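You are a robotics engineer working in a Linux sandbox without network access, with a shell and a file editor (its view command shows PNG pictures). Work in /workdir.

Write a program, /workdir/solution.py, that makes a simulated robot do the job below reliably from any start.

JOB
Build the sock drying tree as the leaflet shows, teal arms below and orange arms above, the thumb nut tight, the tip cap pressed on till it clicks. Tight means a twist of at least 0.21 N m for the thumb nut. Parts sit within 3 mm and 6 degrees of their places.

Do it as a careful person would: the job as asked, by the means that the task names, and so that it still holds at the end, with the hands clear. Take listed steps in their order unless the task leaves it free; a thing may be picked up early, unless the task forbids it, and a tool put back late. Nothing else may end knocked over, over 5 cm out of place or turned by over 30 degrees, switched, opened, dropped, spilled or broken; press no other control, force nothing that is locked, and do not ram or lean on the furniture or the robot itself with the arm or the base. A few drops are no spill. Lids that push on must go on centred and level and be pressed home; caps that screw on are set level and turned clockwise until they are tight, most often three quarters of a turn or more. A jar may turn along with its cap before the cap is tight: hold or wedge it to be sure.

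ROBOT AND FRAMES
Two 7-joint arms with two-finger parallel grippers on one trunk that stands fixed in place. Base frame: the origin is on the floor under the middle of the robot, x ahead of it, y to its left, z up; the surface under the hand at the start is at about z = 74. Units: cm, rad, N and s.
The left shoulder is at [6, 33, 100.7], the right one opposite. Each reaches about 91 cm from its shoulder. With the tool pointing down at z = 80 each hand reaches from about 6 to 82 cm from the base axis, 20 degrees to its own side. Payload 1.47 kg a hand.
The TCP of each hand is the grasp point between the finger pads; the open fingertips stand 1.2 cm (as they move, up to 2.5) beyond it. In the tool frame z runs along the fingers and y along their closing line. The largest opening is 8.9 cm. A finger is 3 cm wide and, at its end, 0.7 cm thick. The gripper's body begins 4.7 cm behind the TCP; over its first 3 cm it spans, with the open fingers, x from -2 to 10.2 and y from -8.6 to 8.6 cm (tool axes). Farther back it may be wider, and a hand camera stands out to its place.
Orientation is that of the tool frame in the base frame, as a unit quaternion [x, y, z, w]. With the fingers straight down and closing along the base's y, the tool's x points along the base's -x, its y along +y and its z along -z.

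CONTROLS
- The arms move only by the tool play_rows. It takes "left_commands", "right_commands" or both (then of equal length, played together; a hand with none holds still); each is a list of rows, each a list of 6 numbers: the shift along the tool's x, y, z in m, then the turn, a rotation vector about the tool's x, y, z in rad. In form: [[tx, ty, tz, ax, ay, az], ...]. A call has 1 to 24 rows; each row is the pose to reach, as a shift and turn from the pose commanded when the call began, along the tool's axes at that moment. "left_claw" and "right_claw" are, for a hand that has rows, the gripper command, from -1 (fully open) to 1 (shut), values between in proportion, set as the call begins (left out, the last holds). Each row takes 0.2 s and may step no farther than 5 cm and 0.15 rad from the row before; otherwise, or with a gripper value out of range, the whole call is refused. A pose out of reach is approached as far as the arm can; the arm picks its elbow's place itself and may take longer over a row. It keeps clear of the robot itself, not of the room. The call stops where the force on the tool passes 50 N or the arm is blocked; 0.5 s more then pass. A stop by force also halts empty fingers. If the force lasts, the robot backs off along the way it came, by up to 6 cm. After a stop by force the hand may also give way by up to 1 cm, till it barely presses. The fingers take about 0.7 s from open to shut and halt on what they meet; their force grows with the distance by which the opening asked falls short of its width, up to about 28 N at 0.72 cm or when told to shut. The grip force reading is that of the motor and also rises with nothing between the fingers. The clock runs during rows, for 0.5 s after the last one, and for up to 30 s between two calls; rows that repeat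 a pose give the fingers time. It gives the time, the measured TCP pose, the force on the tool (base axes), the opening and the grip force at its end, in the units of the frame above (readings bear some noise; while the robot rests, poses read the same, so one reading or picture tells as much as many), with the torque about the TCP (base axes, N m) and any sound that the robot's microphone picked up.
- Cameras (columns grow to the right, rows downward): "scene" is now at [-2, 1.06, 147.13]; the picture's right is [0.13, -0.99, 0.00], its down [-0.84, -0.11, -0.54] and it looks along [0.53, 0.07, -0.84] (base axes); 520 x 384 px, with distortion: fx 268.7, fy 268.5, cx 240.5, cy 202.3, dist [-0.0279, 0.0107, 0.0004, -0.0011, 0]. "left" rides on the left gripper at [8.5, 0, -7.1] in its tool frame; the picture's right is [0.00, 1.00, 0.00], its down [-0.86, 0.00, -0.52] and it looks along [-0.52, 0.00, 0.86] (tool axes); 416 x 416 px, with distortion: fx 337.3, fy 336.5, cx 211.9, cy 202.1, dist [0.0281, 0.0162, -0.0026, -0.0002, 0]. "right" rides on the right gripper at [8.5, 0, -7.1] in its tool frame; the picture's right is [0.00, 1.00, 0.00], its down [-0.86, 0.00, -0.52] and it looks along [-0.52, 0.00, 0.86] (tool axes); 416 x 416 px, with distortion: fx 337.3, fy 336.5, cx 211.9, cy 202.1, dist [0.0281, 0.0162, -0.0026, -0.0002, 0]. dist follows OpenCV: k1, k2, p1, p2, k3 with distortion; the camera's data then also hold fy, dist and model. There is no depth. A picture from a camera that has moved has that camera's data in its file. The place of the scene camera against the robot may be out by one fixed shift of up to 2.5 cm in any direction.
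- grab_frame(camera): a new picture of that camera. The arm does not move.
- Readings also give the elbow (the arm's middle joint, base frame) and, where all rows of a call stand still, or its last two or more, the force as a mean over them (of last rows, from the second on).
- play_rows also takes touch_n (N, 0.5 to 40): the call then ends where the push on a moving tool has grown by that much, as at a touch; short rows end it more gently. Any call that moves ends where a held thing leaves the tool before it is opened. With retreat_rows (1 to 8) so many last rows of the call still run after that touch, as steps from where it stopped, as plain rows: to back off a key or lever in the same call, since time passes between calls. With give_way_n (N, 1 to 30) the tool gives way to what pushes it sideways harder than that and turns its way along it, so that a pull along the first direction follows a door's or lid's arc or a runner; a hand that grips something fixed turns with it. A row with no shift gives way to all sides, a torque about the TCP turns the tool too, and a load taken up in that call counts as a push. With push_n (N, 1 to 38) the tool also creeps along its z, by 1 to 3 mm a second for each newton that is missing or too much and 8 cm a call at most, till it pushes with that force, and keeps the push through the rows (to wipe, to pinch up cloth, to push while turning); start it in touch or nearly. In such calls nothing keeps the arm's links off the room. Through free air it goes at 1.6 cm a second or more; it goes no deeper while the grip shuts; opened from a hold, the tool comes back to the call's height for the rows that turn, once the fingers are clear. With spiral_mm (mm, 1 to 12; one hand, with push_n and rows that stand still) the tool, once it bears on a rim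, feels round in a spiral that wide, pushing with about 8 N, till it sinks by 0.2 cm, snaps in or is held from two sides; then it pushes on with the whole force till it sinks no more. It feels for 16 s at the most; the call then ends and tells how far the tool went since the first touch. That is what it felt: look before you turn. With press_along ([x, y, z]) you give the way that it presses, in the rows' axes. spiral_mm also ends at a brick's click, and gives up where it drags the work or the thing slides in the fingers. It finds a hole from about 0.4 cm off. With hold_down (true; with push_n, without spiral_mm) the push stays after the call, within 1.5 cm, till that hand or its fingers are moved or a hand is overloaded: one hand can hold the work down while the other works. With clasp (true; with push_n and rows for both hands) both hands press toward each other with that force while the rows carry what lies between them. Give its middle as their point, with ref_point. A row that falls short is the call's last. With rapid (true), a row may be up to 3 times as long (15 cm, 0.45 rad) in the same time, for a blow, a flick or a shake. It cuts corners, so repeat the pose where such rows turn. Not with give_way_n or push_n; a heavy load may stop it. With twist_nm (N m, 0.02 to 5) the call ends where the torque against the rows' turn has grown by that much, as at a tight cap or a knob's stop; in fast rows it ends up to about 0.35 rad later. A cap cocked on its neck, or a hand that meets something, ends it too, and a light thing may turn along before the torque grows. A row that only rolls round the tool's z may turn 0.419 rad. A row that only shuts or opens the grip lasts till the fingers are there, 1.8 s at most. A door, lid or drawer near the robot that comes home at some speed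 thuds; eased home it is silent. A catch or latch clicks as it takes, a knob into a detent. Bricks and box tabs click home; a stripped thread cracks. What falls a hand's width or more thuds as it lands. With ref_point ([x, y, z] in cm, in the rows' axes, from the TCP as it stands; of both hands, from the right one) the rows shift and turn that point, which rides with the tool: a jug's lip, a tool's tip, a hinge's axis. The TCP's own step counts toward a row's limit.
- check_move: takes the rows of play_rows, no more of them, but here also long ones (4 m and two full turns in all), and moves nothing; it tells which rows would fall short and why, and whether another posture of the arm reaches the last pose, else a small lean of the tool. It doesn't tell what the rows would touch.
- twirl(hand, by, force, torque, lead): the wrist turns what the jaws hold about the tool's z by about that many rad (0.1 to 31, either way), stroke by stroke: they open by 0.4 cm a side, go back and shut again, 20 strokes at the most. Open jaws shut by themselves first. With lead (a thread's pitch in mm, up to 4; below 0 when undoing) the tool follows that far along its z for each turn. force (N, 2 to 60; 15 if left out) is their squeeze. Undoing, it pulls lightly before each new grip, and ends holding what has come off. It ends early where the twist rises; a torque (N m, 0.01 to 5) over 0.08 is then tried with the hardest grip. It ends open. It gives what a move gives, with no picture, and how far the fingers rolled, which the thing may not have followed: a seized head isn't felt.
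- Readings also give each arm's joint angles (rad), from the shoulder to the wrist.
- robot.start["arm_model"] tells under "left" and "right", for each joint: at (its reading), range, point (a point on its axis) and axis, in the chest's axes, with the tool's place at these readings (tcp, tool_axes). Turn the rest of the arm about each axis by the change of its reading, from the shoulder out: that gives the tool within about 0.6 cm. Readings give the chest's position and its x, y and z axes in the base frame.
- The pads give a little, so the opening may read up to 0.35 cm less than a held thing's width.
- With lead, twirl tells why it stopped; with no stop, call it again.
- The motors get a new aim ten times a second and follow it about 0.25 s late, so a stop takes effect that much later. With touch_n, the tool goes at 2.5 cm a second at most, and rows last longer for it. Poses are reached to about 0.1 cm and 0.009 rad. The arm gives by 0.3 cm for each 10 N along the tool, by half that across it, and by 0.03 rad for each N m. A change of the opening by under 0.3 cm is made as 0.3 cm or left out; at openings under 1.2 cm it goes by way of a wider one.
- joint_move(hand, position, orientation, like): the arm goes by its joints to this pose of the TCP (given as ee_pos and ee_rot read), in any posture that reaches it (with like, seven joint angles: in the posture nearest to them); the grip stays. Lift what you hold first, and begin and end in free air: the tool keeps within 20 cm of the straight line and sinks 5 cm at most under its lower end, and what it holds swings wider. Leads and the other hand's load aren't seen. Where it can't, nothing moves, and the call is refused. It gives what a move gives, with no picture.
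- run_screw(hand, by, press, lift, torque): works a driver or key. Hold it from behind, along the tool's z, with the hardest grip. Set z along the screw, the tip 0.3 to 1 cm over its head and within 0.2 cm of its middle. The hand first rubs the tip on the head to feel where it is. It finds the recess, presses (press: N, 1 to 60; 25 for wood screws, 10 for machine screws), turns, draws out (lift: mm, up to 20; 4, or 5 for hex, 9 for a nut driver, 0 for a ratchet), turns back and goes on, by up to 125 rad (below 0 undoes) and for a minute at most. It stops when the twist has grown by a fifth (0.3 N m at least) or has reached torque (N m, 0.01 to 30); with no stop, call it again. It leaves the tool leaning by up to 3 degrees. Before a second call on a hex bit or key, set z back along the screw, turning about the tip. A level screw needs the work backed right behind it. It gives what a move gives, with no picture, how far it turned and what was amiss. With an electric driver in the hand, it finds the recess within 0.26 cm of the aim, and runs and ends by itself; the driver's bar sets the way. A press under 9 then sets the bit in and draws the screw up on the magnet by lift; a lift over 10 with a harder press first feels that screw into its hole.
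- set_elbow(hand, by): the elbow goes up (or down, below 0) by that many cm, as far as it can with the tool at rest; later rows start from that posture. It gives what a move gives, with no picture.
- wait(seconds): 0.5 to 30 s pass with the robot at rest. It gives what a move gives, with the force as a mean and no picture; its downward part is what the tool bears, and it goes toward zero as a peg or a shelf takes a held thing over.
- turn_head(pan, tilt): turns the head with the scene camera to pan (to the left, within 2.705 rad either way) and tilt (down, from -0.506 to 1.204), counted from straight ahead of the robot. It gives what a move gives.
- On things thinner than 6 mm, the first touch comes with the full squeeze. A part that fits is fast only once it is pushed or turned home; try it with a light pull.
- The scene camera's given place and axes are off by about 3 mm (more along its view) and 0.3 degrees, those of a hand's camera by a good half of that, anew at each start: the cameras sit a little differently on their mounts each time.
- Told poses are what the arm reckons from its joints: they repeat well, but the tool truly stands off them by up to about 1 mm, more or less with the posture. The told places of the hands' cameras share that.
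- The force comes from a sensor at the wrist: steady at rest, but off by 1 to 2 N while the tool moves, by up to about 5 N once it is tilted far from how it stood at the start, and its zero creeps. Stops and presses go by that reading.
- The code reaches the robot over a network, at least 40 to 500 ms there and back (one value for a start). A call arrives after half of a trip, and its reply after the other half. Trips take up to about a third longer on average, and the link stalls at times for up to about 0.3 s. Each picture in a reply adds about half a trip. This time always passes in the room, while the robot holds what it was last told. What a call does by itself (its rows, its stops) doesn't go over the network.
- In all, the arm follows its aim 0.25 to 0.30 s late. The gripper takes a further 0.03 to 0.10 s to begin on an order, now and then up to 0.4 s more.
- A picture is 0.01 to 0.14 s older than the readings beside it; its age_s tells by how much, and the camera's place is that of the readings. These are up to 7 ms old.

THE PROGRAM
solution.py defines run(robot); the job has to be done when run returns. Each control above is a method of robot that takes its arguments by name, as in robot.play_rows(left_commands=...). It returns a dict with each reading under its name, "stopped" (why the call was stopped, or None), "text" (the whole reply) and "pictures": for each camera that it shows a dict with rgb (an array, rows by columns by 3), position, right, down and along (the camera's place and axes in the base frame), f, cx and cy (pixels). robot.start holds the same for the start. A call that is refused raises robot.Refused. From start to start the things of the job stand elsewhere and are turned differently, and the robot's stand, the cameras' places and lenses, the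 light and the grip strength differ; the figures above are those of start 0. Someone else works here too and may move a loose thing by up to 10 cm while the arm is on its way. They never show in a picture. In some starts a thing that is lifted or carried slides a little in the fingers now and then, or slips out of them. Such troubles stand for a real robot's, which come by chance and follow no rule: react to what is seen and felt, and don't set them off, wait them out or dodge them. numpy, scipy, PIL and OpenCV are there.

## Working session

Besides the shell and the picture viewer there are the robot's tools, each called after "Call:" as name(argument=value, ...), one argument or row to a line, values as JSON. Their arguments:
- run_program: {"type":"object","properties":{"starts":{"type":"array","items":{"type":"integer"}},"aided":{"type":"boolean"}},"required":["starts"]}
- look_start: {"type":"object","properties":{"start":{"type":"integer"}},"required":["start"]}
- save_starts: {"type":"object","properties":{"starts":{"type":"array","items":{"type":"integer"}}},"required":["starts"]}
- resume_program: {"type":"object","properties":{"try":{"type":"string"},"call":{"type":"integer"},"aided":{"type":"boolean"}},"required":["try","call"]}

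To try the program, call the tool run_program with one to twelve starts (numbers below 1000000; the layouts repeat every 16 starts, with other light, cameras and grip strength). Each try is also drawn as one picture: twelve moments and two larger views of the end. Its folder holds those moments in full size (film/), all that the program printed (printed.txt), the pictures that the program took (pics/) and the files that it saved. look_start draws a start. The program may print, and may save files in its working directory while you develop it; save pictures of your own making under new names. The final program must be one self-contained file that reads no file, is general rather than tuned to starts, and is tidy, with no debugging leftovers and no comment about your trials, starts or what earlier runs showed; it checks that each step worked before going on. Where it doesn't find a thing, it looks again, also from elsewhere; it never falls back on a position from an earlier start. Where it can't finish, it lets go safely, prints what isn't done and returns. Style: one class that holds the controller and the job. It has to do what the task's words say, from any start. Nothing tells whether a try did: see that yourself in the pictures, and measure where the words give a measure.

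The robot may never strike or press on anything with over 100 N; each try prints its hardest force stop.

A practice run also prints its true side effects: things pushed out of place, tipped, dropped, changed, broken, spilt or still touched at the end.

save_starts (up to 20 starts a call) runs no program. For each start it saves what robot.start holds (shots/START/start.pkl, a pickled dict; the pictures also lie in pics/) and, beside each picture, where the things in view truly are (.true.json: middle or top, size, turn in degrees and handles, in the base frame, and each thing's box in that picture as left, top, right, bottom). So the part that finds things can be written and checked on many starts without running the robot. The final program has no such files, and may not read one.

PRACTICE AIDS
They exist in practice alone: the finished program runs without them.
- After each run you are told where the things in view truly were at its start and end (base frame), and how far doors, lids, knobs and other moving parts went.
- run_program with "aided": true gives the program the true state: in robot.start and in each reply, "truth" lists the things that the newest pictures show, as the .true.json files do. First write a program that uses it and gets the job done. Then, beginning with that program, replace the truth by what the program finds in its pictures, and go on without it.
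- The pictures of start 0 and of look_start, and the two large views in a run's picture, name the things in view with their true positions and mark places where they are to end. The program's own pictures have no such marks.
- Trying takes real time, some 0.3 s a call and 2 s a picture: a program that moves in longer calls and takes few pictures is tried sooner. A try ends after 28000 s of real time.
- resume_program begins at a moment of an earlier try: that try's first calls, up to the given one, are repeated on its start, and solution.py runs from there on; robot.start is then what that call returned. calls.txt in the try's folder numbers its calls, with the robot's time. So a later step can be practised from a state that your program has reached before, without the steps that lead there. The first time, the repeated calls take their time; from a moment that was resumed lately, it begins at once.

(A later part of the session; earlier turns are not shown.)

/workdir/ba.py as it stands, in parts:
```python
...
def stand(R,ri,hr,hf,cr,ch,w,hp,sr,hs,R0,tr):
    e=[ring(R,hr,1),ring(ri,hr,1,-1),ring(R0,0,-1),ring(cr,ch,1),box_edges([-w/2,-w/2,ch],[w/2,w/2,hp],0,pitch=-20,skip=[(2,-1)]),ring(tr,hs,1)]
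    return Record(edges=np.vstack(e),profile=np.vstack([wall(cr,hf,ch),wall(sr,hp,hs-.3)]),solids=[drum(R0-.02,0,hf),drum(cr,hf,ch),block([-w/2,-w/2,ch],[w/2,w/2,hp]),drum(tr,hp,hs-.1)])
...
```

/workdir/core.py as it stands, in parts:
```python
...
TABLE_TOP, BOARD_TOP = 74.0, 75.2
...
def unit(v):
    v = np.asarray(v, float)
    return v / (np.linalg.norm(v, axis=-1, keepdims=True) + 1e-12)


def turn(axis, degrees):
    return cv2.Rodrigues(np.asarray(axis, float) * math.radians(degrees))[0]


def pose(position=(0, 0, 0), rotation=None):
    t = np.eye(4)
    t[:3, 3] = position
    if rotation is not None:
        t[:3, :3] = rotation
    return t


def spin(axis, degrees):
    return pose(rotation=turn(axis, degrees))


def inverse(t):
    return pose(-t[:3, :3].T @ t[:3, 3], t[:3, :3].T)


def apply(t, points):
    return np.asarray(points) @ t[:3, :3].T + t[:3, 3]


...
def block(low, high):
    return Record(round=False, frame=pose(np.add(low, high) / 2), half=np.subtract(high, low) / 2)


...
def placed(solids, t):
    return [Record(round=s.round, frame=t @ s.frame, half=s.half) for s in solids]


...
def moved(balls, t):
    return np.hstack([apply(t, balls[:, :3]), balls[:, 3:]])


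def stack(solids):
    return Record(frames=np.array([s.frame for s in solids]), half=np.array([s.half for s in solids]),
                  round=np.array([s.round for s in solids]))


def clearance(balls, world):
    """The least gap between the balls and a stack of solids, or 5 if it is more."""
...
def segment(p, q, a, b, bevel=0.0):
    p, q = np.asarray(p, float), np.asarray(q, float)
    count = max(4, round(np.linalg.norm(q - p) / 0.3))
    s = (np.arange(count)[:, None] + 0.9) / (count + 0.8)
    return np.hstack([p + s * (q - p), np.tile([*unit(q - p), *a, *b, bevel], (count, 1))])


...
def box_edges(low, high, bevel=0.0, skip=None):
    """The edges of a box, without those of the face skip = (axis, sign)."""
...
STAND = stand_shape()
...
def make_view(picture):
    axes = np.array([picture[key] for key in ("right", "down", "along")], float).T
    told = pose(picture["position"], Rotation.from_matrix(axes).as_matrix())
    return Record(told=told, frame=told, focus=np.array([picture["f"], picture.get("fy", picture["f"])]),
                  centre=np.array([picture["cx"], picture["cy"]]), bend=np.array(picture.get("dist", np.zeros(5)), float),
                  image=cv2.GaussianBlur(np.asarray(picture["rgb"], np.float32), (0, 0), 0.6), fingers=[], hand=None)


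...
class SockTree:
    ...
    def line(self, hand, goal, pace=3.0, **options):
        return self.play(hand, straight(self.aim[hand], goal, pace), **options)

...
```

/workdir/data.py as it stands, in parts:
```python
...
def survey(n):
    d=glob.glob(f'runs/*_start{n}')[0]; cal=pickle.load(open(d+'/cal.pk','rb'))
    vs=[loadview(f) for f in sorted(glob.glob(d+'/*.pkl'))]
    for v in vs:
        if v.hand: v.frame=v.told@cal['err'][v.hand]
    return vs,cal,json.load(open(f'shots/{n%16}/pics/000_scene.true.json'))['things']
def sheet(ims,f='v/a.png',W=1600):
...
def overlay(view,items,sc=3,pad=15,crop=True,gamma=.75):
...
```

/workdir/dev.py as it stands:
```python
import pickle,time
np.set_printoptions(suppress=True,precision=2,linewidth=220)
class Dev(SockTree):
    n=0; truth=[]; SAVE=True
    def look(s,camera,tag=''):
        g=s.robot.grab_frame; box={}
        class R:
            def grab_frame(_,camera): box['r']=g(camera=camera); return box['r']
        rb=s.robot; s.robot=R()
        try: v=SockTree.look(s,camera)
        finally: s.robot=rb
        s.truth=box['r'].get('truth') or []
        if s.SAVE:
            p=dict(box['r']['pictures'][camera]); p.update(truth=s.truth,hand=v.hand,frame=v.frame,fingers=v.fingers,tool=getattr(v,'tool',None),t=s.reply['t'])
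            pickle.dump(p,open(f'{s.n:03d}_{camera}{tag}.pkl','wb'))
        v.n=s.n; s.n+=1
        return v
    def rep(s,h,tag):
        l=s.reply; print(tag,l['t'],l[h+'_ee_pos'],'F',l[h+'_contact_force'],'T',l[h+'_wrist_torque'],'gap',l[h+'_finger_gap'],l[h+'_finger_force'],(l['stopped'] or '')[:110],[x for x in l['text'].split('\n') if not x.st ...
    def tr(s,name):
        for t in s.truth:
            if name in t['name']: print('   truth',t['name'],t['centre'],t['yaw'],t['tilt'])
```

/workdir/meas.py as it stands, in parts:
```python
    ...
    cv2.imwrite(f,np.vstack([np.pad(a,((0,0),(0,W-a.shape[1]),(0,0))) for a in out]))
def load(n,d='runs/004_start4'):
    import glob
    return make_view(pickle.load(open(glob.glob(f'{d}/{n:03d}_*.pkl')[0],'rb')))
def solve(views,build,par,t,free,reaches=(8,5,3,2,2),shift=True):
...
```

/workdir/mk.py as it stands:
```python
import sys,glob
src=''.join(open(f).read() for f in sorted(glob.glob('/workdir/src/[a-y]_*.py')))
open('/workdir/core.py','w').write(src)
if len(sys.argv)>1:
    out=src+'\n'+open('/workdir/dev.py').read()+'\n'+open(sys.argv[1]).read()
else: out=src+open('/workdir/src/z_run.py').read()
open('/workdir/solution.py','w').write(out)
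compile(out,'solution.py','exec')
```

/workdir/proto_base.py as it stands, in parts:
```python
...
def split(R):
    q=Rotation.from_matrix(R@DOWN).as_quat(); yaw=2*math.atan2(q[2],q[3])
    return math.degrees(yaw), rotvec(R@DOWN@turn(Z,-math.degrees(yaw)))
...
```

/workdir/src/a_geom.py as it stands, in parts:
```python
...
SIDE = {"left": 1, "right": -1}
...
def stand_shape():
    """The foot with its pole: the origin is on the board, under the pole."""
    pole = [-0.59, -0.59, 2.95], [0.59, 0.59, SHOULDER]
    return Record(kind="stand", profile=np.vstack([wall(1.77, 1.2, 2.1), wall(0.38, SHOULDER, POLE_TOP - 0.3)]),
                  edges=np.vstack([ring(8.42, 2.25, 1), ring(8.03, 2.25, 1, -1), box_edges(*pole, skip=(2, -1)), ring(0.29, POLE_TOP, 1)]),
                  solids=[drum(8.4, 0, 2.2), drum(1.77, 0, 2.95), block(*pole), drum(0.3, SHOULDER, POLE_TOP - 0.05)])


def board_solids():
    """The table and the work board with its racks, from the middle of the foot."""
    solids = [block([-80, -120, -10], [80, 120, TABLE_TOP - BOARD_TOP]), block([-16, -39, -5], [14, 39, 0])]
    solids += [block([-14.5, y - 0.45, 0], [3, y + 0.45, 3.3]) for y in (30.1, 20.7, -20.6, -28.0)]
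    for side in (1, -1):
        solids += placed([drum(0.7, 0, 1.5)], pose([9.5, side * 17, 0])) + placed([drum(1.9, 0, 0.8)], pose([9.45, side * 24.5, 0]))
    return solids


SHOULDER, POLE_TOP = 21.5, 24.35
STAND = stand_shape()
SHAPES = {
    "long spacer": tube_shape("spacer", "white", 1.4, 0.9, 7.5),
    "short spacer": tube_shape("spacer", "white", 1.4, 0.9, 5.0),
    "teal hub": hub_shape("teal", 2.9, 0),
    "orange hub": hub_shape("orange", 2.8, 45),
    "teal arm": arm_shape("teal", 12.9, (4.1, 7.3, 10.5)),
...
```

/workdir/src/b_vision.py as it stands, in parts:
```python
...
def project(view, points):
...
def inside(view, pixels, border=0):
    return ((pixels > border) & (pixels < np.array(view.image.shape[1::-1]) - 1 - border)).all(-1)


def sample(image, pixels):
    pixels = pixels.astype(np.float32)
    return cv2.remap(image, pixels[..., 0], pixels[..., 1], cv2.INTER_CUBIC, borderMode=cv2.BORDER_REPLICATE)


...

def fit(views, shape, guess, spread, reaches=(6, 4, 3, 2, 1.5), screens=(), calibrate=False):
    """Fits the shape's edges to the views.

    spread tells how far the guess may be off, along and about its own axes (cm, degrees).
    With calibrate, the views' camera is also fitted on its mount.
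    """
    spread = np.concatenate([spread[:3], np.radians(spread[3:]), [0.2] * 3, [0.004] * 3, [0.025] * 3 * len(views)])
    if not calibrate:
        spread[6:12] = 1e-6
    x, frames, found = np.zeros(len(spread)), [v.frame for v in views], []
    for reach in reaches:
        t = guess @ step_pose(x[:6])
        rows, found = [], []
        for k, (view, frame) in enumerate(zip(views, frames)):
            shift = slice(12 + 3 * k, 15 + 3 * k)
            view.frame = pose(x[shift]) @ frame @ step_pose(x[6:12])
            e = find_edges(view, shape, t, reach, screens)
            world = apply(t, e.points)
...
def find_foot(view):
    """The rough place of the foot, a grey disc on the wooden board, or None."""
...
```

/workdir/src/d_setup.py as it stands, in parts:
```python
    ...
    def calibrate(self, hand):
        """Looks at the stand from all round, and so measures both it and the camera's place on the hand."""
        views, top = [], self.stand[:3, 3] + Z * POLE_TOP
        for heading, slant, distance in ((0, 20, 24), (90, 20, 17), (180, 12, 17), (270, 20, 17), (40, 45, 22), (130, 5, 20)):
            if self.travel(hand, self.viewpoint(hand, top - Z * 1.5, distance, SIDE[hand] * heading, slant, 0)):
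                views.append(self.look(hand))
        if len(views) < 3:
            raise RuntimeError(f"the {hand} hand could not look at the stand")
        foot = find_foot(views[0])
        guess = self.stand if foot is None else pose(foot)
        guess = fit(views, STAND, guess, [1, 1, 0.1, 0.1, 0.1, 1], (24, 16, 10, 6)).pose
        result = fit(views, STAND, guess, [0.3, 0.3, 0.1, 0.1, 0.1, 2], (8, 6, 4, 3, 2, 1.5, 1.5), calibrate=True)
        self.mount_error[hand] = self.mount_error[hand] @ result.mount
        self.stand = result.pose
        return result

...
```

View /workdir/v/a.png

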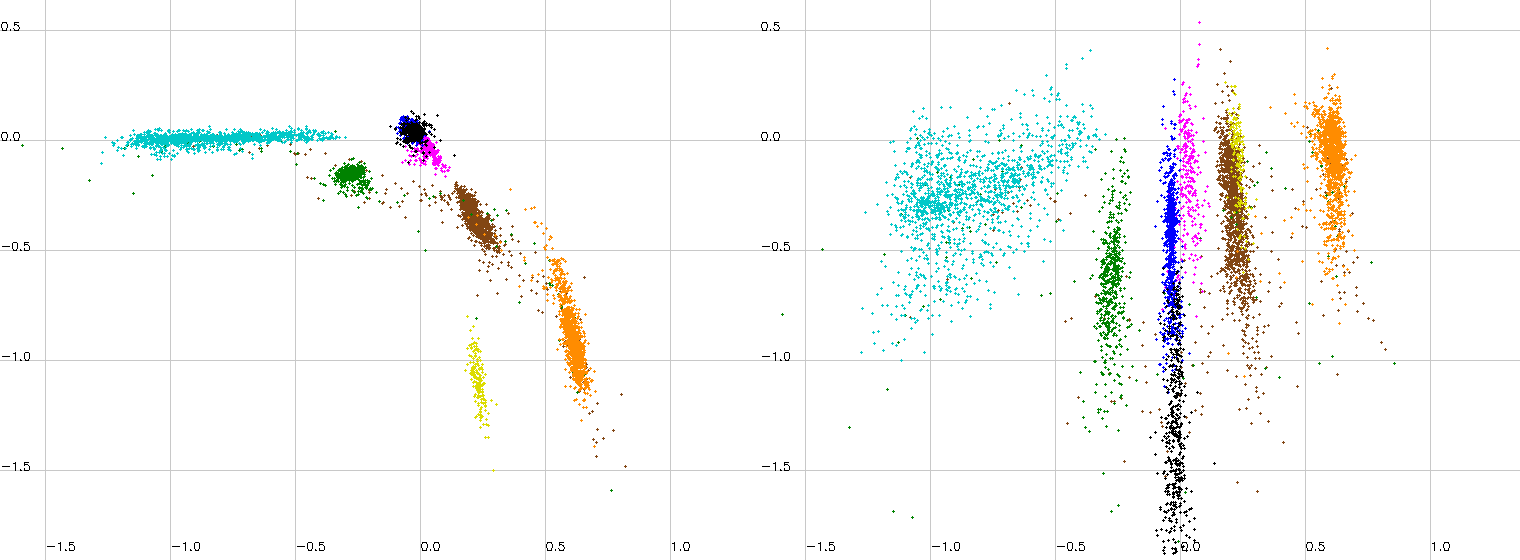

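```bash
cd /workdir && python3 - <<'E'
s=open('src/b_vision.py').read()
s=s.replace('''def fit(views, shape, guess, spread, reaches=(6, 4, 3, 2, 1.5), screens=(), calibrate=False):''','''def fit(views, shape, guess, spread, reaches=(6, 4, 3, 2, 1.5), screens=(), mount_spread=(1e-6, 1e-6)):''')
s=s.replace('''    With calibrate, the views' camera is also fitted on its mount.
    """
    spread = np.concatenate([spread[:3], np.radians(spread[3:]), [0.2] * 3, [0.004] * 3, [0.025] * 3 * len(views)])
    if not calibrate:
        spread[6:12] = 1e-6
''','''    mount_spread tells the same of the views' camera on its mount, which is then fitted too.
    """
    spread = np.concatenate([spread[:3], np.radians(spread[3:]), [mount_spread[0]] * 3, [math.radians(mount_spread[1])] * 3,
                             [0.025] * 3 * len(views)])
''')
s+='''

# Each tint is a stretch in the plane of log(red / green) and log(blue / green).
TINTS = {"teal": ((-1.4, 0.0), (-0.36, 0.03)), "table": ((-0.33, -0.14), (-0.2, -0.2)), "neutral": ((-0.05, 0.08), (0.05, -0.07)),
         "wood": ((0.05, -0.3), (0.34, -0.5)), "orange": ((0.52, -0.5), (0.7, -1.2)), "yellow": ((0.18, -0.8), (0.27, -1.4))}
CUBE = np.array(list(itertools.product((-1, 1), repeat=3)))
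CAN = np.array([[math.cos(a), math.sin(a), z] for a in np.arange(20) * math.pi / 10 for z in (-1, 1)])


def sort_colours(view, white):
    """Gives the view a mask for each colour."""
    colour = np.log((cv2.GaussianBlur(view.image, (0, 0), 0.6) + 1) / (white + 1)).astype(np.float32)
    tint, light = colour[..., [0, 2]] - colour[..., 1:2], colour.mean(-1)
    distances = []
    for a, b in np.array(list(TINTS.values()), np.float32):
        along = (((tint - a) @ (b - a)) / ((b - a) @ (b - a))).clip(0, 1)
        distances.append(((tint - a - along[..., None] * (b - a)) ** 2).sum(-1))
    nearest = np.argmin(distances, 0)
    view.masks = {name: nearest == k for k, name in enumerate(TINTS)}
    neutral = view.masks["neutral"]
    view.masks.update(white=neutral & (light > -1.1), grey=neutral & (light > -1.5), black=neutral & (light < -0.55))


def silhouette(view, solids, grow=0.0):
    mask = np.zeros(view.image.shape[:2], np.uint8)
    for s in solids:
        pixels = project(view, apply(s.frame, (CAN if s.round else CUBE) * (s.half + grow)))
        cv2.fillConvexPoly(mask, cv2.convexHull(np.round(pixels * 8).astype(np.int32)), 1, shift=3)
    return mask > 0


def evidence(view, colour, screens):
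    """An image that is 1 where the colour shows, -1 where another does, and 0 where known things stand."""
    return np.where(view.masks[colour], 1, -1).astype(np.int8) * ~silhouette(view, [*view.fingers, *screens], 0.15)


def votes(views, images, points):
    """The sum of the evidence for each point, and the number of views that see it."""
    total, count = np.zeros((2, *points.shape[:-1]), np.float32)
    for view, image in zip(views, images):
        pixels = project(view, points)
        ok = inside(view, pixels)
        column, row = np.round(pixels[ok]).astype(int).T
        total[ok] += image[row, column]
        count[ok] += image[row, column] != 0
    return total, count


def coverage(views, images, shape, t):
    """How much of the shape's outline is filled with its colour, how much is seen (cm2), and how much colour lies around."""
    filled = seen = spilt = around = 1e-6
    for view, image in zip(views, images):
        area = (np.linalg.norm(t[:3, 3] - view.frame[:3, 3]) / view.focus[0]) ** 2
        solids = placed(shape.solids, t)
        body, whole = silhouette(view, solids[:2], -0.06), silhouette(view, solids, 0.15)
        rim, clips = image[silhouette(view, solids[:2], 0.6) & ~whole], image[whole & ~body]
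        filled += area * ((image[body] > 0).sum() + 0.25 * (clips > 0).sum())
        seen += area * ((image[body] != 0).sum() + 0.1 * (clips != 0).sum())
        spilt, around = spilt + area * (rim > 0).sum(), around + area * (rim != 0).sum()
    return filled / seen, seen, spilt / around


def floor_plan(views, images, low, high):
    """Seen from above between two corners: the places, how surely the colour stands on each, and how high."""
    xs, ys, zs = np.arange(low[0], high[0], 0.4), np.arange(low[1], high[1], 0.4), TABLE_TOP + np.arange(0.5, 5.6, 0.6)
    grid = np.stack(np.meshgrid(xs, ys, zs, indexing="ij"), -1).astype(np.float32)
    total, count = votes(views, images, grid)
    return grid[:, :, 0, :2], (total / (count + 0.6)).max(2).clip(0)


def footprints(places, plan, length, width, count):
    """The likeliest middles and headings of a bar in the plan, or of a disc if it has no length."""
    reach = round((max(length, width) / 2 + 1.2) / 0.4)
    u, v = np.mgrid[-reach:reach + 1, -reach:reach + 1] * 0.4
    headings, scores = np.arange(0, 180, 5 if length else 180), []
    for a in np.radians(headings):
        along, across = np.abs(u * math.cos(a) + v * math.sin(a)), np.abs(v * math.cos(a) - u * math.sin(a))
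        outside = np.maximum(along - length / 2, across - width / 2) if length else np.hypot(u, v) - width / 2
        body, rim = (0.5 - outside / 0.4).clip(0, 1), (outside > 0.4) & (outside < 1.2)
        scores.append(cv2.filter2D(plan, -1, body / body.sum() - 0.8 * rim / rim.sum(), borderType=cv2.BORDER_CONSTANT))
    best, heading, found = np.max(scores, 0), headings[np.argmax(scores, 0)], []
    while len(found) < count and best.max() > 0.15:
        cell = np.unravel_index(best.argmax(), best.shape)
        found.append((places[cell], heading[cell]))
        best[np.linalg.norm(places - places[cell], axis=2) < 2.0] = 0
    return found


def resting_poses(shape, places, plan):
    """For each likely place in the plan, the poses in which the shape may rest there."""
    if shape.kind == "arm":
        middle = pose([0.38 - shape.length / 2, 0, -0.43])
        for place, heading in footprints(places, plan, shape.length, 1.1, 3):
            yield [pose([*place, z], turn(Z, heading) @ turn(Y, pitch)) @ middle
                   for z in TABLE_TOP + np.arange(0.5, 5.6, 0.4) for pitch in range(-21, 22, 7)]
        return
    leans = [np.eye(3)] + [turn(turn(Z, a) @ X, lean) for lean in (18, 36) for a in range(0, 360, 45)]
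    for place, _ in footprints(places, plan, 0, shape.width, 3):
        yield [pose([*place, z + shape.height / 2], lean) for z in (TABLE_TOP, 74.7, BOARD_TOP, 76.0)
               for lean in (leans if shape.height < 2 else leans[:1])]
    if shape.height > 2:
        for place, heading in footprints(places, plan, shape.height, shape.width, 2):
            yield [pose([*place, z + shape.width / 2], turn(Z, heading) @ turn(Y, 90)) for z in (TABLE_TOP, BOARD_TOP)]


def look_alikes(shape):
    """Turns of the shape that leave its outline much the same."""
    if shape.kind == "arm":
        middle = pose([shape.length / 2 - 0.38, 0, 0.43])
        return [middle @ spin(Z, a) @ spin(X, b) @ inverse(middle) for a in (0, 180) for b in (0, 90, 180, 270)]
    if shape.kind == "hub":
        return [spin(Z, a) for a in range(0, 90, 15)]
    if shape.kind == "cap":
        return [np.eye(4), spin(X, 180)] + [spin(Z, a) @ spin(X, 90) for a in range(0, 360, 45)]
    return [np.eye(4)]


def judge(views, images, shape, guess, spread, reaches, screens):
    """A fit of the shape, with a score that also tells how well its colour bears it out."""
    result = fit(views, shape, guess, spread, reaches, screens)
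    result.filled, result.seen, spilt = coverage(views, images, shape, result.pose)
    result.score = (result.filled - spilt) * min(1, result.count / 40) + 0.5 * result.match
    return result


def best_views(views, images, shape, t, count=4):
    """The few views that show the shape best, from different sides."""
    total = [votes([view], [image], apply(t, shape.balls[:, :3]))[1].mean() for view, image in zip(views, images)]
    lines = np.array([view.frame[:3, 3] - t[:3, 3] for view in views])
    worth, chosen = np.array(total) / np.linalg.norm(lines, axis=1), []
    while len(chosen) < count and worth.max() > 0:
        chosen.append(worth.argmax())
        worth = worth * np.linalg.norm(unit(lines) - unit(lines[chosen[-1]]), axis=1).clip(0, 0.6)
    return [views[k] for k in chosen], [images[k] for k in chosen]


def search(views, shape, low, high, screens):
    """The best fit of the shape between two corners of the table, or None if nothing looks like it."""
    images = [evidence(view, shape.colour, screens) for view in views]
    core, best = shape.balls[shape.balls[:, 2] > 0.1, :3] if shape.kind == "arm" else shape.balls[:, :3], None
    for guesses in resting_poses(shape, *floor_plan(views, images, low, high)):
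        total, count = votes(views, images, np.array([apply(t, core) for t in guesses]))
        guess = guesses[(total.sum(1) / (count.sum(1) + len(core))).argmax()]
        near = best_views(views, images, shape, guess)
        if not near[0]:
            continue
        rough = judge(*near, shape, guess, [0.7, 0.7, 0.7, 12, 12, 6], (9, 6, 4, 3), screens)
        if rough.score < 0.4:
            continue
        for change in look_alikes(shape):
            result = judge(*near, shape, rough.pose @ change, [0.3, 0.3, 0.3, 12, 12, 12], (4, 3, 2, 1.5), screens)
            if best is None or result.score > best.score:
                best = result
        if best.score > 1.15:
            break
    return best if best is not None and best.score > 0.8 else None
'''
open('src/b_vision.py','w').write(s)
s=open('src/d_setup.py').read()
s=s.replace("calibrate=True","mount_spread=(0.2, 0.23)")
open('src/d_setup.py','w').write(s)
E
python3 mk.py; cat > t3.py <<'E'
from data import *
def leaf(W,H):
    return Record(edges=box_edges([0,-W/2,0],[.3,W/2,H])[::3],profile=np.zeros((0,4)),solids=[block([0,-W/2,0],[.3,W/2,H])])
ims=[]
for n in range(16,32):
    vs,cal,th=survey(n); S=cal['stand']; sc=vs[0]
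    foot=find_foot(sc); sc.frame=pose(S[:3,3]-foot)@sc.frame
    B=Record(edges=np.vstack([STAND.edges,box_edges([-16,-39,-1.2],[14,39,0])[::3]]),profile=STAND.profile,solids=STAND.solids+[block([-16,-39,-1.2],[14,39,0])])
    r=fit([sc],B,pose(S[:3,3]),[1e-3]*6,(8,6,4,3,2,1.5),mount_spread=(1.5,.3)); sc.frame=sc.frame@r.mount
    P=S[:3,3]+np.array([turn(Z,a)@X*5+Z for a in range(0,360,10)])
    sort_colours(sc,np.median(sample(sc.image,project(sc,P)[None])[0],0))
    im=np.where(sc.masks['table'],-1,1).astype(np.int8)
    W,H=42,30.4
    G=[pose(S[:3,3]*[1,1,0]+[x,y,74],turn(Z,a)@turn(Y,31)) for x in np.arange(18,28,1.) for y in np.arange(-16,16.1,1) for a in range(-12,13,3)]
    pin=[[0,y,z] for y in np.linspace(-20,20,21) for z in (1.2,)]+[[0,y,z] for y in(-20,20) for z in range(2,18,2)]
    pout=[[0,y,-1.2] for y in np.linspace(-20,20,21)]+[[0,y,z] for y in(-22.3,22.3) for z in range(2,18,2)]
    t,c=votes([sc],[im],np.array([apply(g,pin+pout) for g in G])); sco=t[:,:len(pin)].mean(1)-t[:,len(pin):].mean(1)
    g=G[sco.argmax()]
    res=[]
    for W in (41,42,43,44):
      for H in (28,29,30,31,32):
        r=fit(vs[:1],leaf(W,H),g,[1,1,.05,.05,3,3],(6,4,3,2)); res.append((round(r.match,2),W,H,r))
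    m,W,H,r=max(res,key=lambda x:x[0])
    print(n,(sc.frame[:3,3]-sc.told[:3,3]),sco.max().round(2),m,W,H,r.pose[:3,3]-S[:3,3],Rotation.from_matrix(r.pose[:3,:3]).as_euler('ZYX',True))
    if n<20: ims.append(overlay(sc,[(leaf(W,H),r.pose),(B,pose(S[:3,3]))],2,8))
sheet(ims,W=1400)
E
python3 t3.py
```

```text
16 [-0.07 -1.99  0.41] 1.89 0.75 44 28 [ 20.35 -12.43  -2.01] [12.42 33.96  5.03]
17 [-2.14  0.13  0.39] 1.89 0.93 43 31 [23.78 -0.68 -2.42] [-6.02 30.05  1.46]
18 [ 1.33 -0.56  0.68] 1.95 0.97 43 31 [22.7  -6.08 -2.77] [ 6.46 28.49  0.21]
19 [-2.36  0.8   0.41] 1.84 0.98 43 31 [24.17  9.26 -2.65] [ 7.62 29.67  0.78]
20 [-1.11  1.12  0.47] 1.89 0.72 41 28 [22.99  7.84 -1.76] [ 5.67 21.79  3.86]
21 [-1.33  0.61 -0.22] 1.84 0.88 43 31 [24.73 -0.18 -2.86] [ 1.79 28.77 -2.06]
22 [-0.81  1.65  0.85] 1.89 0.85 42 28 [23.04 -3.58 -1.75] [-4.26 26.72  2.28]
23 [ 1.08 -0.11  0.67] 1.95 0.86 43 30 [23.03  2.04 -1.74] [-0.63 31.15 -3.4 ]
24 [0.3  1.37 0.13] 1.89 0.91 43 31 [21.83 -7.59 -2.38] [-1.13 29.39 -2.03]
25 [-1.68  0.44  0.45] 1.95 0.99 42 30 [22.01 -6.44 -0.17] [-0.65 31.65 -0.29]
26 [ 0.79 -2.38  0.27] 1.84 0.9 43 30 [21.47 -1.79 -2.11] [ 4.96 31.38  2.54]
27 [-0.75  1.57  0.03] 1.84 0.82 44 30 [22.42  9.48 -1.96] [-9.07 32.23 -4.75]
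28 [-1.87  1.26  1.27] 1.89 0.79 43 28 [22.61  7.79 -2.16] [10.71 31.7   3.99]
29 [ 1.31 -1.3   0.32] 1.84 0.78 42 28 [22.07  6.01 -1.35] [-4.54 26.9   2.16]
30 [ 1.42 -0.65 -0.1 ] 1.84 0.84 42 28 [23.44 13.83 -1.95] [ 1.07 28.03  2.01]
31 [-0.66 -1.37  0.38] 2.0 0.86 43 31 [22.59 -0.39 -2.22] [-7.7  29.8  -2.33]
```

```bash
cd /workdir && python3 - <<'E'
s=open('t3.py').read()
s=s.replace('''    return Record(edges=box_edges([0,-W/2,0],[.3,W/2,H])[::3],profile=np.zeros((0,4)),solids=[block([0,-W/2,0],[.3,W/2,H])])''','''    L=spin(Y,30); c=apply(L,[[0,-W/2,0],[0,W/2,0],[0,W/2,H],[0,-W/2,H]]); n=-L[:3,0]
    e=np.vstack([segment(c[k-1],c[k],n,unit(unit((c[k-1]+c[k])/2-c.mean(0))*.05-n)) for k in range(4)])[::3]
    return Record(edges=e,profile=np.zeros((0,4)),solids=placed([block([0.1,-W/2+.1,.1],[.3,W/2-.1,H-.1])],L))''')
s=s.replace("g=G[sco.argmax()]","g=G[sco.argmax()]@spin(Y,-31)")
s=s.replace("(41,42,43,44)","(41.5,42,42.5,43)").replace("(28,29,30,31,32)","(29.5,30,30.5,31)").replace("fit(vs[:1],leaf(W,H),g,[1,1,.05,.05,3,3],(6,4,3,2))","fit([vs[k] for k in(0,1,5,7,11,15,17)],leaf(W,H),g,[1,1,.3,.05,3,3],(12,8,6,4,3,2),placed(STAND.solids,S))")
s=s.replace("if n<20: ims.append(overlay(sc,[(leaf(W,H),r.pose),(B,pose(S[:3,3]))],2,8))","if n<18: ims+=[overlay(sc,[(leaf(W,H),r.pose),(B,pose(S[:3,3]))],2,8),overlay(vs[1],[(leaf(W,H),r.pose)],1.5,8),overlay(vs[5],[(leaf(W,H),r.pose)],1,8)]").replace("range(16,32)","range(16,26)")
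open('t3.py','w').write(s)
E
python3 t3.py
```

```text
16 [-0.07 -1.99  0.41] 1.89 0.98 42 30 [ 19.32 -12.14  -0.72] [ 6.42  0.08 -0.  ]
17 [-2.14  0.13  0.39] 1.89 0.97 42 30 [22.22 -0.98 -0.75] [-7.93 -0.23 -0.04]
18 [ 1.33 -0.56  0.68] 1.95 0.96 42 30 [20.94 -6.18 -0.75] [ 6.05 -0.13  0.01]
19 [-2.36  0.8   0.41] 1.84 0.93 42 29.5 [22.49  8.8  -0.8 ] [ 6.33 -0.23 -0.01]
20 [-1.11  1.12  0.47] 1.89 0.96 42 30 [22.16  7.4  -0.73] [ 0.54  0.21 -0.04]
21 [-1.33  0.61 -0.22] 1.84 0.95 42.5 30.5 [22.61 -0.24 -0.92] [ 4.68  3.04 -0.03]
22 [-0.81  1.65  0.85] 1.89 0.98 42 30 [22.13 -3.63 -0.66] [-7.26 -0.15  0.01]
23 [ 1.08 -0.11  0.67] 1.95 0.95 42 30 [22.19  1.92 -0.7 ] [ 3.54  0.36 -0.03]
24 [0.3  1.37 0.13] 1.89 0.95 42 30 [20.4  -7.5  -0.69] [ 1.1   0.05 -0.01]
25 [-1.68  0.44  0.45] 1.95 0.97 42.5 30.5 [23.01 -6.47 -1.34] [-0.83  0.13 -0.02]
```

```bash
cd /workdir && python3 - <<'E'
s=open('src/a_geom.py').read()
s=s.replace('''def board_solids():''','''def leaflet_shape():
    """The leaflet on its easel: the origin is the middle of its lower edge."""
    lean = spin(Y, 30)
    corners, front = apply(lean, [[0, -21, 0], [0, 21, 0], [0, 21, 30], [0, -21, 30]]), -lean[:3, 0]
    sides = [segment(p, q, front, unit(0.05 * unit((p + q) / 2 - corners.mean(0)) - front)) for p, q in zip(corners, np.roll(corners, 1, 0))]
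    return Record(edges=np.vstack(sides)[::3], profile=np.zeros((0, 4)), lean=lean,
                  solids=placed([block([0.1, -20.9, 0.1], [0.6, 20.9, 29.9])], lean) + [block([0.2, -21.5, -0.5], [14, 21.5, -0.1])])


def board_solids():''')
s=s.replace("STAND = stand_shape()","STAND, LEAFLET = stand_shape(), leaflet_shape()")
open('src/a_geom.py','w').write(s)
s=open('src/b_vision.py').read()
s+='''

def find_leaflet(views, foot, screens):
    """The leaflet's pose, found by where it covers the table behind the board."""
    images = [evidence(view, "table", screens) for view in views]
    heights, widths = np.arange(2, 16, 2), np.linspace(-20, 20, 15)
    within, without = ([[0, y, -rim] for y in widths] + [[0, side * (21 + rim), z] for side in (1, -1) for z in heights] for rim in (-1, 1))
    points = apply(LEAFLET.lean, within + without)
    guesses = [pose([foot[0] + x, foot[1] + y, TABLE_TOP + 0.48], turn(Z, a))
               for x in range(17, 29) for y in range(-18, 19) for a in range(-12, 13, 3)]
    total = votes(views, images, np.array([apply(t, points) for t in guesses]))[0]
    guess = guesses[(total[:, len(within):].sum(1) - total[:, :len(within)].sum(1)).argmax()]
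    return fit(views, LEAFLET, guess, [1, 1, 0.05, 0.05, 0.05, 2], (10, 6, 4, 2), screens).pose


def tray_white(views, stand):
    """The colour in which these views show the foot's grey tray."""
    points = apply(stand, [turn(Z, a) @ [5, 0, 1] for a in range(0, 360, 10)])
    colours = [sample(view.image, pixels[None])[0][inside(view, pixels)] for view in views for pixels in [project(view, points)]]
    return np.median(np.vstack(colours), 0)
'''
open('src/b_vision.py','w').write(s)
E
python3 mk.py; cat > t4.py <<'E'
from data import *
import sys,time
def centre(sh,t): return apply(t,[sh.length/2-.38,0,.87-1.75]) if sh.kind=='arm' else t[:3,3]
ORDER=['teal hub','orange hub']+['teal arm']*4+['orange arm']*4+['lock disc']*2+['tip cap','thumb nut','long spacer','short spacer']
for n in map(int,sys.argv[1:]):
    t0=time.time()
    vs,cal,th=survey(n); S=cal['stand']; vs=vs[1:]
    for h in SIDE:
        V=[v for v in vs if v.hand==h]; w=tray_white(V[:6],S)
        for v in V: sort_colours(v,w)
    scr=placed(STAND.solids,S); L=find_leaflet(vs,S[:3,3],scr); scr+=placed(LEAFLET.solids,L)
    out=[]; P=[]
    for name in ORDER:
        sh=SHAPES[name]; r=search(vs,sh,S[:2,3]-[24,52],S[:2,3]+[24,52],scr)
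        if r is None: out.append(name+' MISSING'); continue
        scr+=placed(sh.solids,r.pose); c=centre(sh,r.pose); P.append((name,r.pose))
        t=min([t for t in th if all(w in t['name'] for w in name.split())],key=lambda t:np.linalg.norm(c-t['centre']))
        e=c-t['centre']; tilt=math.degrees(math.acos(r.pose[2,2])); 
        if sh.kind not in('arm','cap'): tilt=min(tilt,180-tilt)
        dy=(math.degrees(math.atan2(r.pose[1,0],r.pose[0,0]))-t['yaw']+180)%360-180
        if sh.kind=='hub': dy=(dy+45)%90-45
        elif sh.kind!='arm': dy=0
        if np.linalg.norm(e)>.25 or abs(tilt-t['tilt'])>5 or abs(dy)>4 or r.score<1.15: out.append(f"{name} e{e} tilt {tilt:.0f}/{t['tilt']} dy {dy:.0f} sc {r.score:.2f} f{r.filled:.2f} m{r.match:.2f}")
    pickle.dump((L,P),open(f'v/parts{n}.pk','wb'))
    print(n,round(time.time()-t0),'s leaf',L[:2,3]-S[:2,3],'\n   '.join(['']+out))
E
export OMP_NUM_THREADS=1; python3 t4.py 16 17 18 19 20 21 22 23 > v/o1 2>&1 & python3 t4.py 24 25 26 27 28 29 30 31 > v/o2 2>&1; wait; cat v/o1 v/o2
```

```text
16 14 s leaf [ 19.33 -12.14] 
   orange arm e[ 0.05  0.01 -0.1 ] tilt 15/15 dy 1 sc 1.14 f0.85 m0.75
   orange arm e[ 0.19 -0.06 -0.05] tilt 22/18 dy -0 sc 1.08 f0.87 m0.76
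17 12 s leaf [22.22 -1.02] 
   orange hub e[-0.07  0.04 -0.32] tilt 38/0 dy -17 sc 0.93 f1.01 m0.34
   teal arm e[0.17 0.13 0.01] tilt 6/0 dy -179 sc 1.32 f0.90 m0.86
18 12 s leaf [20.98 -6.16] 
   teal hub e[-0.04  0.01 -0.04] tilt 33/0 dy -9 sc 1.00 f0.98 m0.42
   teal arm e[-0.03  0.07 -0.09] tilt 0/0 dy -180 sc 1.29 f0.88 m0.83
   teal arm e[ 0.71 -0.94  1.  ] tilt 84/0 dy -0 sc 1.08 f0.75 m0.66
19 11 s leaf [22.49  8.77] 
   teal arm e[0.21 0.11 0.07] tilt 12/11 dy -0 sc 1.40 f0.99 m0.84
20 11 s leaf [22.18  7.38] 
   thumb nut e[ 0.54 -0.15  1.37] tilt 23/0 dy 0 sc 0.96 f0.78 m0.47
21 11 s leaf [22.51 -0.1 ] 
   teal hub e[-0.08 -0.   -0.09] tilt 30/0 dy 12 sc 0.98 f0.96 m0.36
   orange arm e[ 0.09 -0.2  -0.19] tilt 8/8 dy 0 sc 1.35 f1.01 m0.79
   thumb nut e[ 0.22 -0.11 -0.04] tilt 1/0 dy 0 sc 1.30 f0.86 m0.90
22 11 s leaf [22.13 -3.66] 
   tip cap e[ 0.12  0.05 -0.23] tilt 89/90 dy 0 sc 1.27 f0.83 m0.88
23 11 s leaf [22.22  1.9 ] 
   teal arm e[ 0.02  0.04 -0.05] tilt 0/0 dy -180 sc 1.27 f0.86 m0.82
   tip cap e[ 0.15 -0.03 -0.36] tilt 175/0 dy 0 sc 1.17 f0.81 m0.71
   thumb nut e[ 0.09 -0.02 -0.01] tilt 38/37 dy 0 sc 1.14 f0.82 m0.66
24 12 s leaf [20.42 -7.5 ] 
   orange hub e[-0.24 -0.03  0.09] tilt 19/14 dy 2 sc 1.23 f0.99 m0.53
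   teal arm e[ 0.01 -0.05 -0.03] tilt 2/0 dy 180 sc 1.29 f0.88 m0.83
   teal arm e[ 0.12 -0.21 -0.01] tilt 7/0 dy -1 sc 1.41 f1.04 m0.83
   teal arm e[ 0.46 -1.16  0.83] tilt 75/0 dy 179 sc 1.19 f0.93 m0.77
   orange arm e[-0.09 -0.02  0.24] tilt 4/0 dy -1 sc 1.36 f0.96 m0.80
25 11 s leaf [22.66 -6.43] 
   teal arm e[-0.01  0.09 -0.  ] tilt 3/0 dy -180 sc 1.34 f0.89 m0.91
   tip cap e[ 0.01  0.09 -0.59] tilt 177/0 dy 0 sc 1.31 f0.90 m0.82
   long spacer e[-4.46 21.16 -1.24] tilt 0/0 dy 0 sc 1.17 f0.76 m0.83
   short spacer e[  4.3  -20.98  -0.99] tilt 0/0 dy 0 sc 1.21 f0.92 m0.64
26 11 s leaf [20.24 -1.97] 
   thumb nut e[-0.01  0.28  0.73] tilt 18/38 dy 0 sc 0.81 f0.68 m0.47
   short spacer e[-0.23  0.1  -0.05] tilt 90/90 dy 0 sc 1.40 f0.97 m0.89
27 11 s leaf [21.33  8.99] 
   teal arm e[ 0.12 -0.03 -0.04] tilt 3/0 dy 179 sc 1.20 f0.82 m0.80
   teal arm e[-0.12 -0.95  0.68] tilt 62/0 dy 0 sc 1.20 f0.94 m0.65
28 11 s leaf [21.4   7.44] 
   orange hub MISSING
   orange arm e[-0.03  0.16 -0.19] tilt 6/6 dy 0 sc 1.38 f0.96 m0.93
29 11 s leaf [21.52  6.09] 
30 11 s leaf [22.28 13.48] 
   orange arm e[-0.02 -0.02 -0.25] tilt 6/0 dy 0 sc 1.31 f0.94 m0.76
31 12 s leaf [21.32 -0.27] 
   teal hub e[-0.22 -0.02 -0.26] tilt 37/0 dy 2 sc 0.92 f0.97 m0.39
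   orange hub e[-0.18  0.1  -0.05] tilt 32/0 dy 16 sc 0.93 f1.00 m0.33
   orange arm e[-0.09 -0.14 -0.04] tilt 6/0 dy 0 sc 1.39 f1.00 m0.78
   tip cap e[ 0.05 -0.03 -0.43] tilt 173/0 dy 0 sc 1.13 f0.80 m0.67
```

```bash
cd /workdir && python3 - <<'E'
s=open('src/b_vision.py').read()
a=s.index('def resting_poses'); b=s.index('def find_leaflet')
s=s[:a]+'''def look_alikes(shape):
    """Turns of the shape that leave its outline much the same."""
    if shape.kind == "arm":
        middle = pose([shape.length / 2 - 0.38, 0, 0.43])
        return [middle @ spin(Z, a) @ spin(X, b) @ inverse(middle) for a in (0, 180) for b in (0, 90, 180, 270)]
    if shape.kind == "hub":
        return [spin(Z, a) for a in range(0, 90, 15)]
    if shape.kind == "cap":
        return [np.eye(4), spin(X, 180)] + [spin(Z, a) @ spin(X, 90) for a in range(0, 360, 45)]
    return [np.eye(4)]


def resting_poses(shape, places, plan):
    """For each likely place in the plan, the poses in which the shape may rest there."""
    if shape.kind == "arm":
        ways = [pose([0.38 - shape.length / 2, 0, -0.43]) @ change for change in look_alikes(shape)]
        for place, heading in footprints(places, plan, shape.length, 1.1, 3):
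            yield [pose([*place, z], turn(Z, heading) @ turn(Y, pitch)) @ way
                   for z in TABLE_TOP + np.arange(0.5, 5.6, 0.4) for pitch in range(-21, 22, 7) for way in ways]
        return
    leans = [np.eye(3)] + [turn(turn(Z, a) @ X, lean) for lean in (14, 25, 37) for a in range(0, 360, 45)]
    for place, _ in footprints(places, plan, 0, shape.width, 3):
        yield [pose([*place, z + shape.height / 2], lean) for z in (TABLE_TOP, 74.7, BOARD_TOP, 76.0)
               for lean in (leans if shape.height < 2 else leans[:1])]
    if shape.height > 2:
        for place, heading in footprints(places, plan, shape.height, shape.width, 2):
            yield [pose([*place, z + shape.width / 2], turn(Z, heading) @ turn(Y, 90)) for z in (TABLE_TOP, BOARD_TOP)]


def likelihood(views, images, shape, t, ground):
    """Near 1 if the shape at pose t matches its colour in the views and rests on the ground."""
    filled, seen, spilt = coverage(views, images, shape, t)
    gap = clearance(moved(shape.balls, t), ground)
    return (filled - spilt) * min(1, seen / 2) - min(0.4, 0.5 * max(0, -gap - 0.15)) - min(0.15, 0.3 * max(0, gap - 0.3))


def best_views(views, images, points, count=5):
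    """The few views that show the points best, from different sides."""
    total = [votes([view], [image], points)[1].mean() for view, image in zip(views, images)]
    lines = np.array([view.frame[:3, 3] - points.mean(0) for view in views])
    worth, chosen = np.array(total) / np.linalg.norm(lines, axis=1), []
    while len(chosen) < count and worth.max() > 0:
        chosen.append(worth.argmax())
        worth = worth * np.linalg.norm(unit(lines) - unit(lines[chosen[-1]]), axis=1).clip(0, 0.6)
    return [views[k] for k in chosen], [images[k] for k in chosen]


def search(views, shape, low, high, screens, ground):
    """The best fit of the shape between two corners of the table, or None if nothing looks like it."""
    all_images = [evidence(view, shape.colour, screens) for view in views]
    core, found = shape.balls[shape.balls[:, 3] > 0.35, :3], []

    def judge(guess, spread, reaches):
        result = fit(near, shape, guess, spread, reaches, screens)
        result.score = likelihood(near, images, shape, result.pose, ground) + 0.5 * result.match
        return result

    for guesses in resting_poses(shape, *floor_plan(views, all_images, low, high)):
        total, count = votes(views, all_images, np.array([apply(t, core) for t in guesses]))
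        guesses = [guesses[k] for k in np.argsort(-total.sum(1) / (count.sum(1) + len(core)))[:40]]
        near, images = best_views(views, all_images, apply(guesses[0], core))
        if not near:
            continue
        guesses.sort(key=lambda t: -likelihood(near, images, shape, t, ground))
        rough = max((judge(t, [0.5, 0.5, 0.5, 6, 6, 6], (7, 5, 3, 2)) for t in guesses[:3]), key=lambda r: r.score)
        if rough.score > 0.4:
            found += [judge(rough.pose @ change, [0.3, 0.3, 0.3, 6, 6, 10], (4, 3, 2, 1.5)) for change in look_alikes(shape)]
        if any(result.score > 1.2 for result in found):
            break
    return max((result for result in found if result.score > 0.8), key=lambda r: r.score, default=None)


'''+s[b:]
open('src/b_vision.py','w').write(s)
s=open('t4.py').read()
s=s.replace("[24,52],scr)","[24,52],scr,stack(placed(board_solids(),S)+scr))").replace(" f{r.filled:.2f}","").replace(">.25",">.3").replace(">5 ",">6 ").replace("<1.15","<1.1")
open('t4.py','w').write(s)
E
python3 mk.py; export OMP_NUM_THREADS=1; python3 t4.py 16 17 18 19 20 21 22 23 > v/o1 2>&1 & python3 t4.py 24 25 26 27 28 29 30 31 > v/o2 2>&1; wait; cat v/o1 v/o2
```

```text
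/workdir/core.py:580: RuntimeWarning: invalid value encountered in divide
  guesses = [guesses[k] for k in np.argsort(-total.sum(1) / (count.sum(1) + len(core)))[:40]]
/workdir/core.py:559: RuntimeWarning: Mean of empty slice.
  total = [votes([view], [image], points)[1].mean() for view, image in zip(views, images)]
numpy/_core/_methods.py:144: RuntimeWarning: invalid value encountered in divide
  ret = ret.dtype.type(ret / rcount)
/workdir/core.py:560: RuntimeWarning: Mean of empty slice.
  lines = np.array([view.frame[:3, 3] - points.mean(0) for view in views])
numpy/_core/_methods.py:136: RuntimeWarning: invalid value encountered in divide
  ret = um.true_divide(
16 28 s leaf [ 19.33 -12.14] 
   teal arm e[-0.02  0.05 -0.24] tilt 5/4 dy 0 sc 1.06 m0.77
   lock disc MISSING
   lock disc MISSING
   thumb nut e[ 0.08 -0.02 -0.2 ] tilt 1/0 dy 0 sc 1.08 m0.72
17 21 s leaf [22.22 -1.02] 
   lock disc MISSING
   lock disc MISSING
18 22 s leaf [20.98 -6.16] 
   teal arm e[-0.03  0.11  2.66] tilt 177/0 dy 180 sc 1.14 m0.74
   teal arm e[-0.05  0.07  2.55] tilt 179/0 dy 0 sc 1.05 m0.78
   teal arm e[-0.9  -2.5   1.24] tilt 86/0 dy 180 sc 0.96 m0.74
   lock disc MISSING
   lock disc MISSING
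19 23 s leaf [22.49  8.77] 
   lock disc MISSING
   lock disc MISSING
20 27 s leaf [22.18  7.38] 
   teal arm e[-0.02 -0.    2.55] tilt 179/0 dy 0 sc 1.18 m0.78
   teal arm e[-0.04  0.02  2.56] tilt 179/0 dy 180 sc 1.17 m0.74
   teal arm e[0.01 0.01 2.59] tilt 179/0 dy -180 sc 1.17 m0.78
   lock disc MISSING
   lock disc MISSING
   thumb nut e[0.13 0.02 1.  ] tilt 44/0 dy 0 sc 0.98 m0.34
21 22 s leaf [22.51 -0.1 ] 
   teal arm e[-0.02 -0.03  2.51] tilt 179/0 dy 0 sc 1.09 m0.67
   teal arm e[ 0.06 -0.04 -0.28] tilt 11/11 dy -179 sc 1.30 m0.82
   teal arm e[-0.01 -0.02  2.48] tilt 179/0 dy 0 sc 1.08 m0.78
   lock disc MISSING
   lock disc MISSING
   thumb nut e[ 0.07 -0.08 -0.02] tilt 44/0 dy 0 sc 0.89 m0.42
22 24 s leaf [22.13 -3.66] 
   teal arm e[ 0.08  0.06 -0.19] tilt 4/4 dy 180 sc 1.13 m0.78
   lock disc MISSING
   lock disc MISSING
   thumb nut e[0.05 0.   0.27] tilt 41/0 dy 0 sc 1.04 m0.35
23 21 s leaf [22.22  1.9 ] 
   teal arm e[-0.   -0.01  2.59] tilt 180/0 dy 0 sc 1.20 m0.73
   teal arm e[-0.01  0.01  2.63] tilt 178/0 dy 0 sc 1.19 m0.71
   teal arm e[-0.25 -0.21  0.24] tilt 90/86 dy -0 sc 1.27 m0.70
   lock disc MISSING
   lock disc MISSING
/workdir/core.py:580: RuntimeWarning: invalid value encountered in divide
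  guesses = [guesses[k] for k in np.argsort(-total.sum(1) / (count.sum(1) + len(core)))[:40]]
/workdir/core.py:559: RuntimeWarning: Mean of empty slice.
  total = [votes([view], [image], points)[1].mean() for view, image in zip(views, images)]
numpy/_core/_methods.py:144: RuntimeWarning: invalid value encountered in divide
  ret = ret.dtype.type(ret / rcount)
/workdir/core.py:560: RuntimeWarning: Mean of empty slice.
  lines = np.array([view.frame[:3, 3] - points.mean(0) for view in views])
numpy/_core/_methods.py:136: RuntimeWarning: invalid value encountered in divide
  ret = um.true_divide(
24 19 s leaf [20.42 -7.5 ] 
   teal arm e[ 0.14 -0.19  0.01] tilt 7/0 dy -1 sc 1.41 m0.82
   lock disc MISSING
   lock disc MISSING
25 16 s leaf [22.66 -6.43] 
   lock disc MISSING
   lock disc MISSING
26 22 s leaf [20.24 -1.97] 
   teal arm e[-0.19  0.07  2.65] tilt 177/0 dy -0 sc 1.16 m0.76
   teal arm e[-0.14  0.04  2.68] tilt 180/0 dy -0 sc 1.14 m0.76
   lock disc MISSING
   lock disc MISSING
27 20 s leaf [21.33  8.99] 
   teal arm e[0.   0.   2.63] tilt 178/0 dy -180 sc 1.12 m0.77
   lock disc MISSING
   lock disc MISSING
28 24 s leaf [21.4   7.44] 
   lock disc MISSING
   lock disc MISSING
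29 18 s leaf [21.52  6.09] 
   teal arm e[-0.07  0.03  2.68] tilt 176/0 dy -180 sc 1.27 m0.82
   teal arm e[-0.03  0.01  2.68] tilt 178/0 dy -180 sc 1.21 m0.82
   teal arm e[-0.09  0.02  2.67] tilt 177/0 dy 0 sc 1.23 m0.76
   lock disc MISSING
   lock disc MISSING
30 19 s leaf [22.28 13.48] 
   teal arm e[-0.12  0.11  2.77] tilt 177/0 dy -180 sc 1.22 m0.75
   teal arm e[-0.04 -0.36  2.52] tilt 172/9 dy 180 sc 1.11 m0.66
   lock disc MISSING
   lock disc MISSING
31 24 s leaf [21.32 -0.27] 
   teal arm e[-0.1   0.08  2.71] tilt 179/0 dy -180 sc 1.19 m0.74
   teal arm e[-0.24  0.11  2.59] tilt 177/0 dy -180 sc 1.16 m0.70
   lock disc MISSING
   lock disc MISSING
```

```bash
cd /workdir && cat > t5.py <<'E'
from data import *
def raw(n,d='runs/004_start4'):
    p=pickle.load(open(glob.glob(f'{d}/{n:03d}_*.pkl')[0],'rb')); v=make_view(p); v.rgb=p['rgb']; v.hand='x'; return v
def rect(v,origin,u,w,nu,nw,res=50):
    g=origin+np.arange(0,nu,1/res)[None,:,None]*u+np.arange(0,nw,1/res)[:,None,None]*w
    im=sample(v.rgb.astype(np.float32),project(v,g)); im=np.ascontiguousarray((255*(im.clip(0,255)/255)**.7).astype(np.uint8)[...,::-1])
    for k in range(int(nu)+1): cv2.line(im,(k*res,0),(k*res,12),(0,0,255)); cv2.putText(im,str(k),(k*res+2,22),0,.4,(0,0,255))
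    for k in range(int(nw)+1): cv2.line(im,(0,k*res),(12,k*res),(0,0,255))
    return im
ims=[]
for n,name,g in((9,'teal arm',pose([37.3,17.25,78.4],turn(Z,90))),(19,'orange arm',pose([37.3,-20.75,78.4],turn(Z,-90)))):
    V=[raw(k) for k in(n-1,n,n+1)]; sh=SHAPES[name]
    r=fit(V,sh,g,[.5,.5,.5,1,1,2],(10,6,4,3,2,1.5),mount_spread=(.2,.23)); t=r.pose; print(name,t[:3,3],r.match)
    for v in V: v.frame=v.frame@r.mount
    ims.append(rect(V[1],apply(t,[-1,0,1.5]),t[:3,0],-Z,15,5.5))
    ims.append(rect(V[2],apply(t,[-1,3,0]),t[:3,0],-t[:3,1],15,6))
sheet(ims,W=1520)
E
python3 t5.py
```

```text
teal arm [37.32 17.12 78.42] 0.8795180722891566
orange arm [ 37.5  -20.87  78.44] 0.9125364431486881
```

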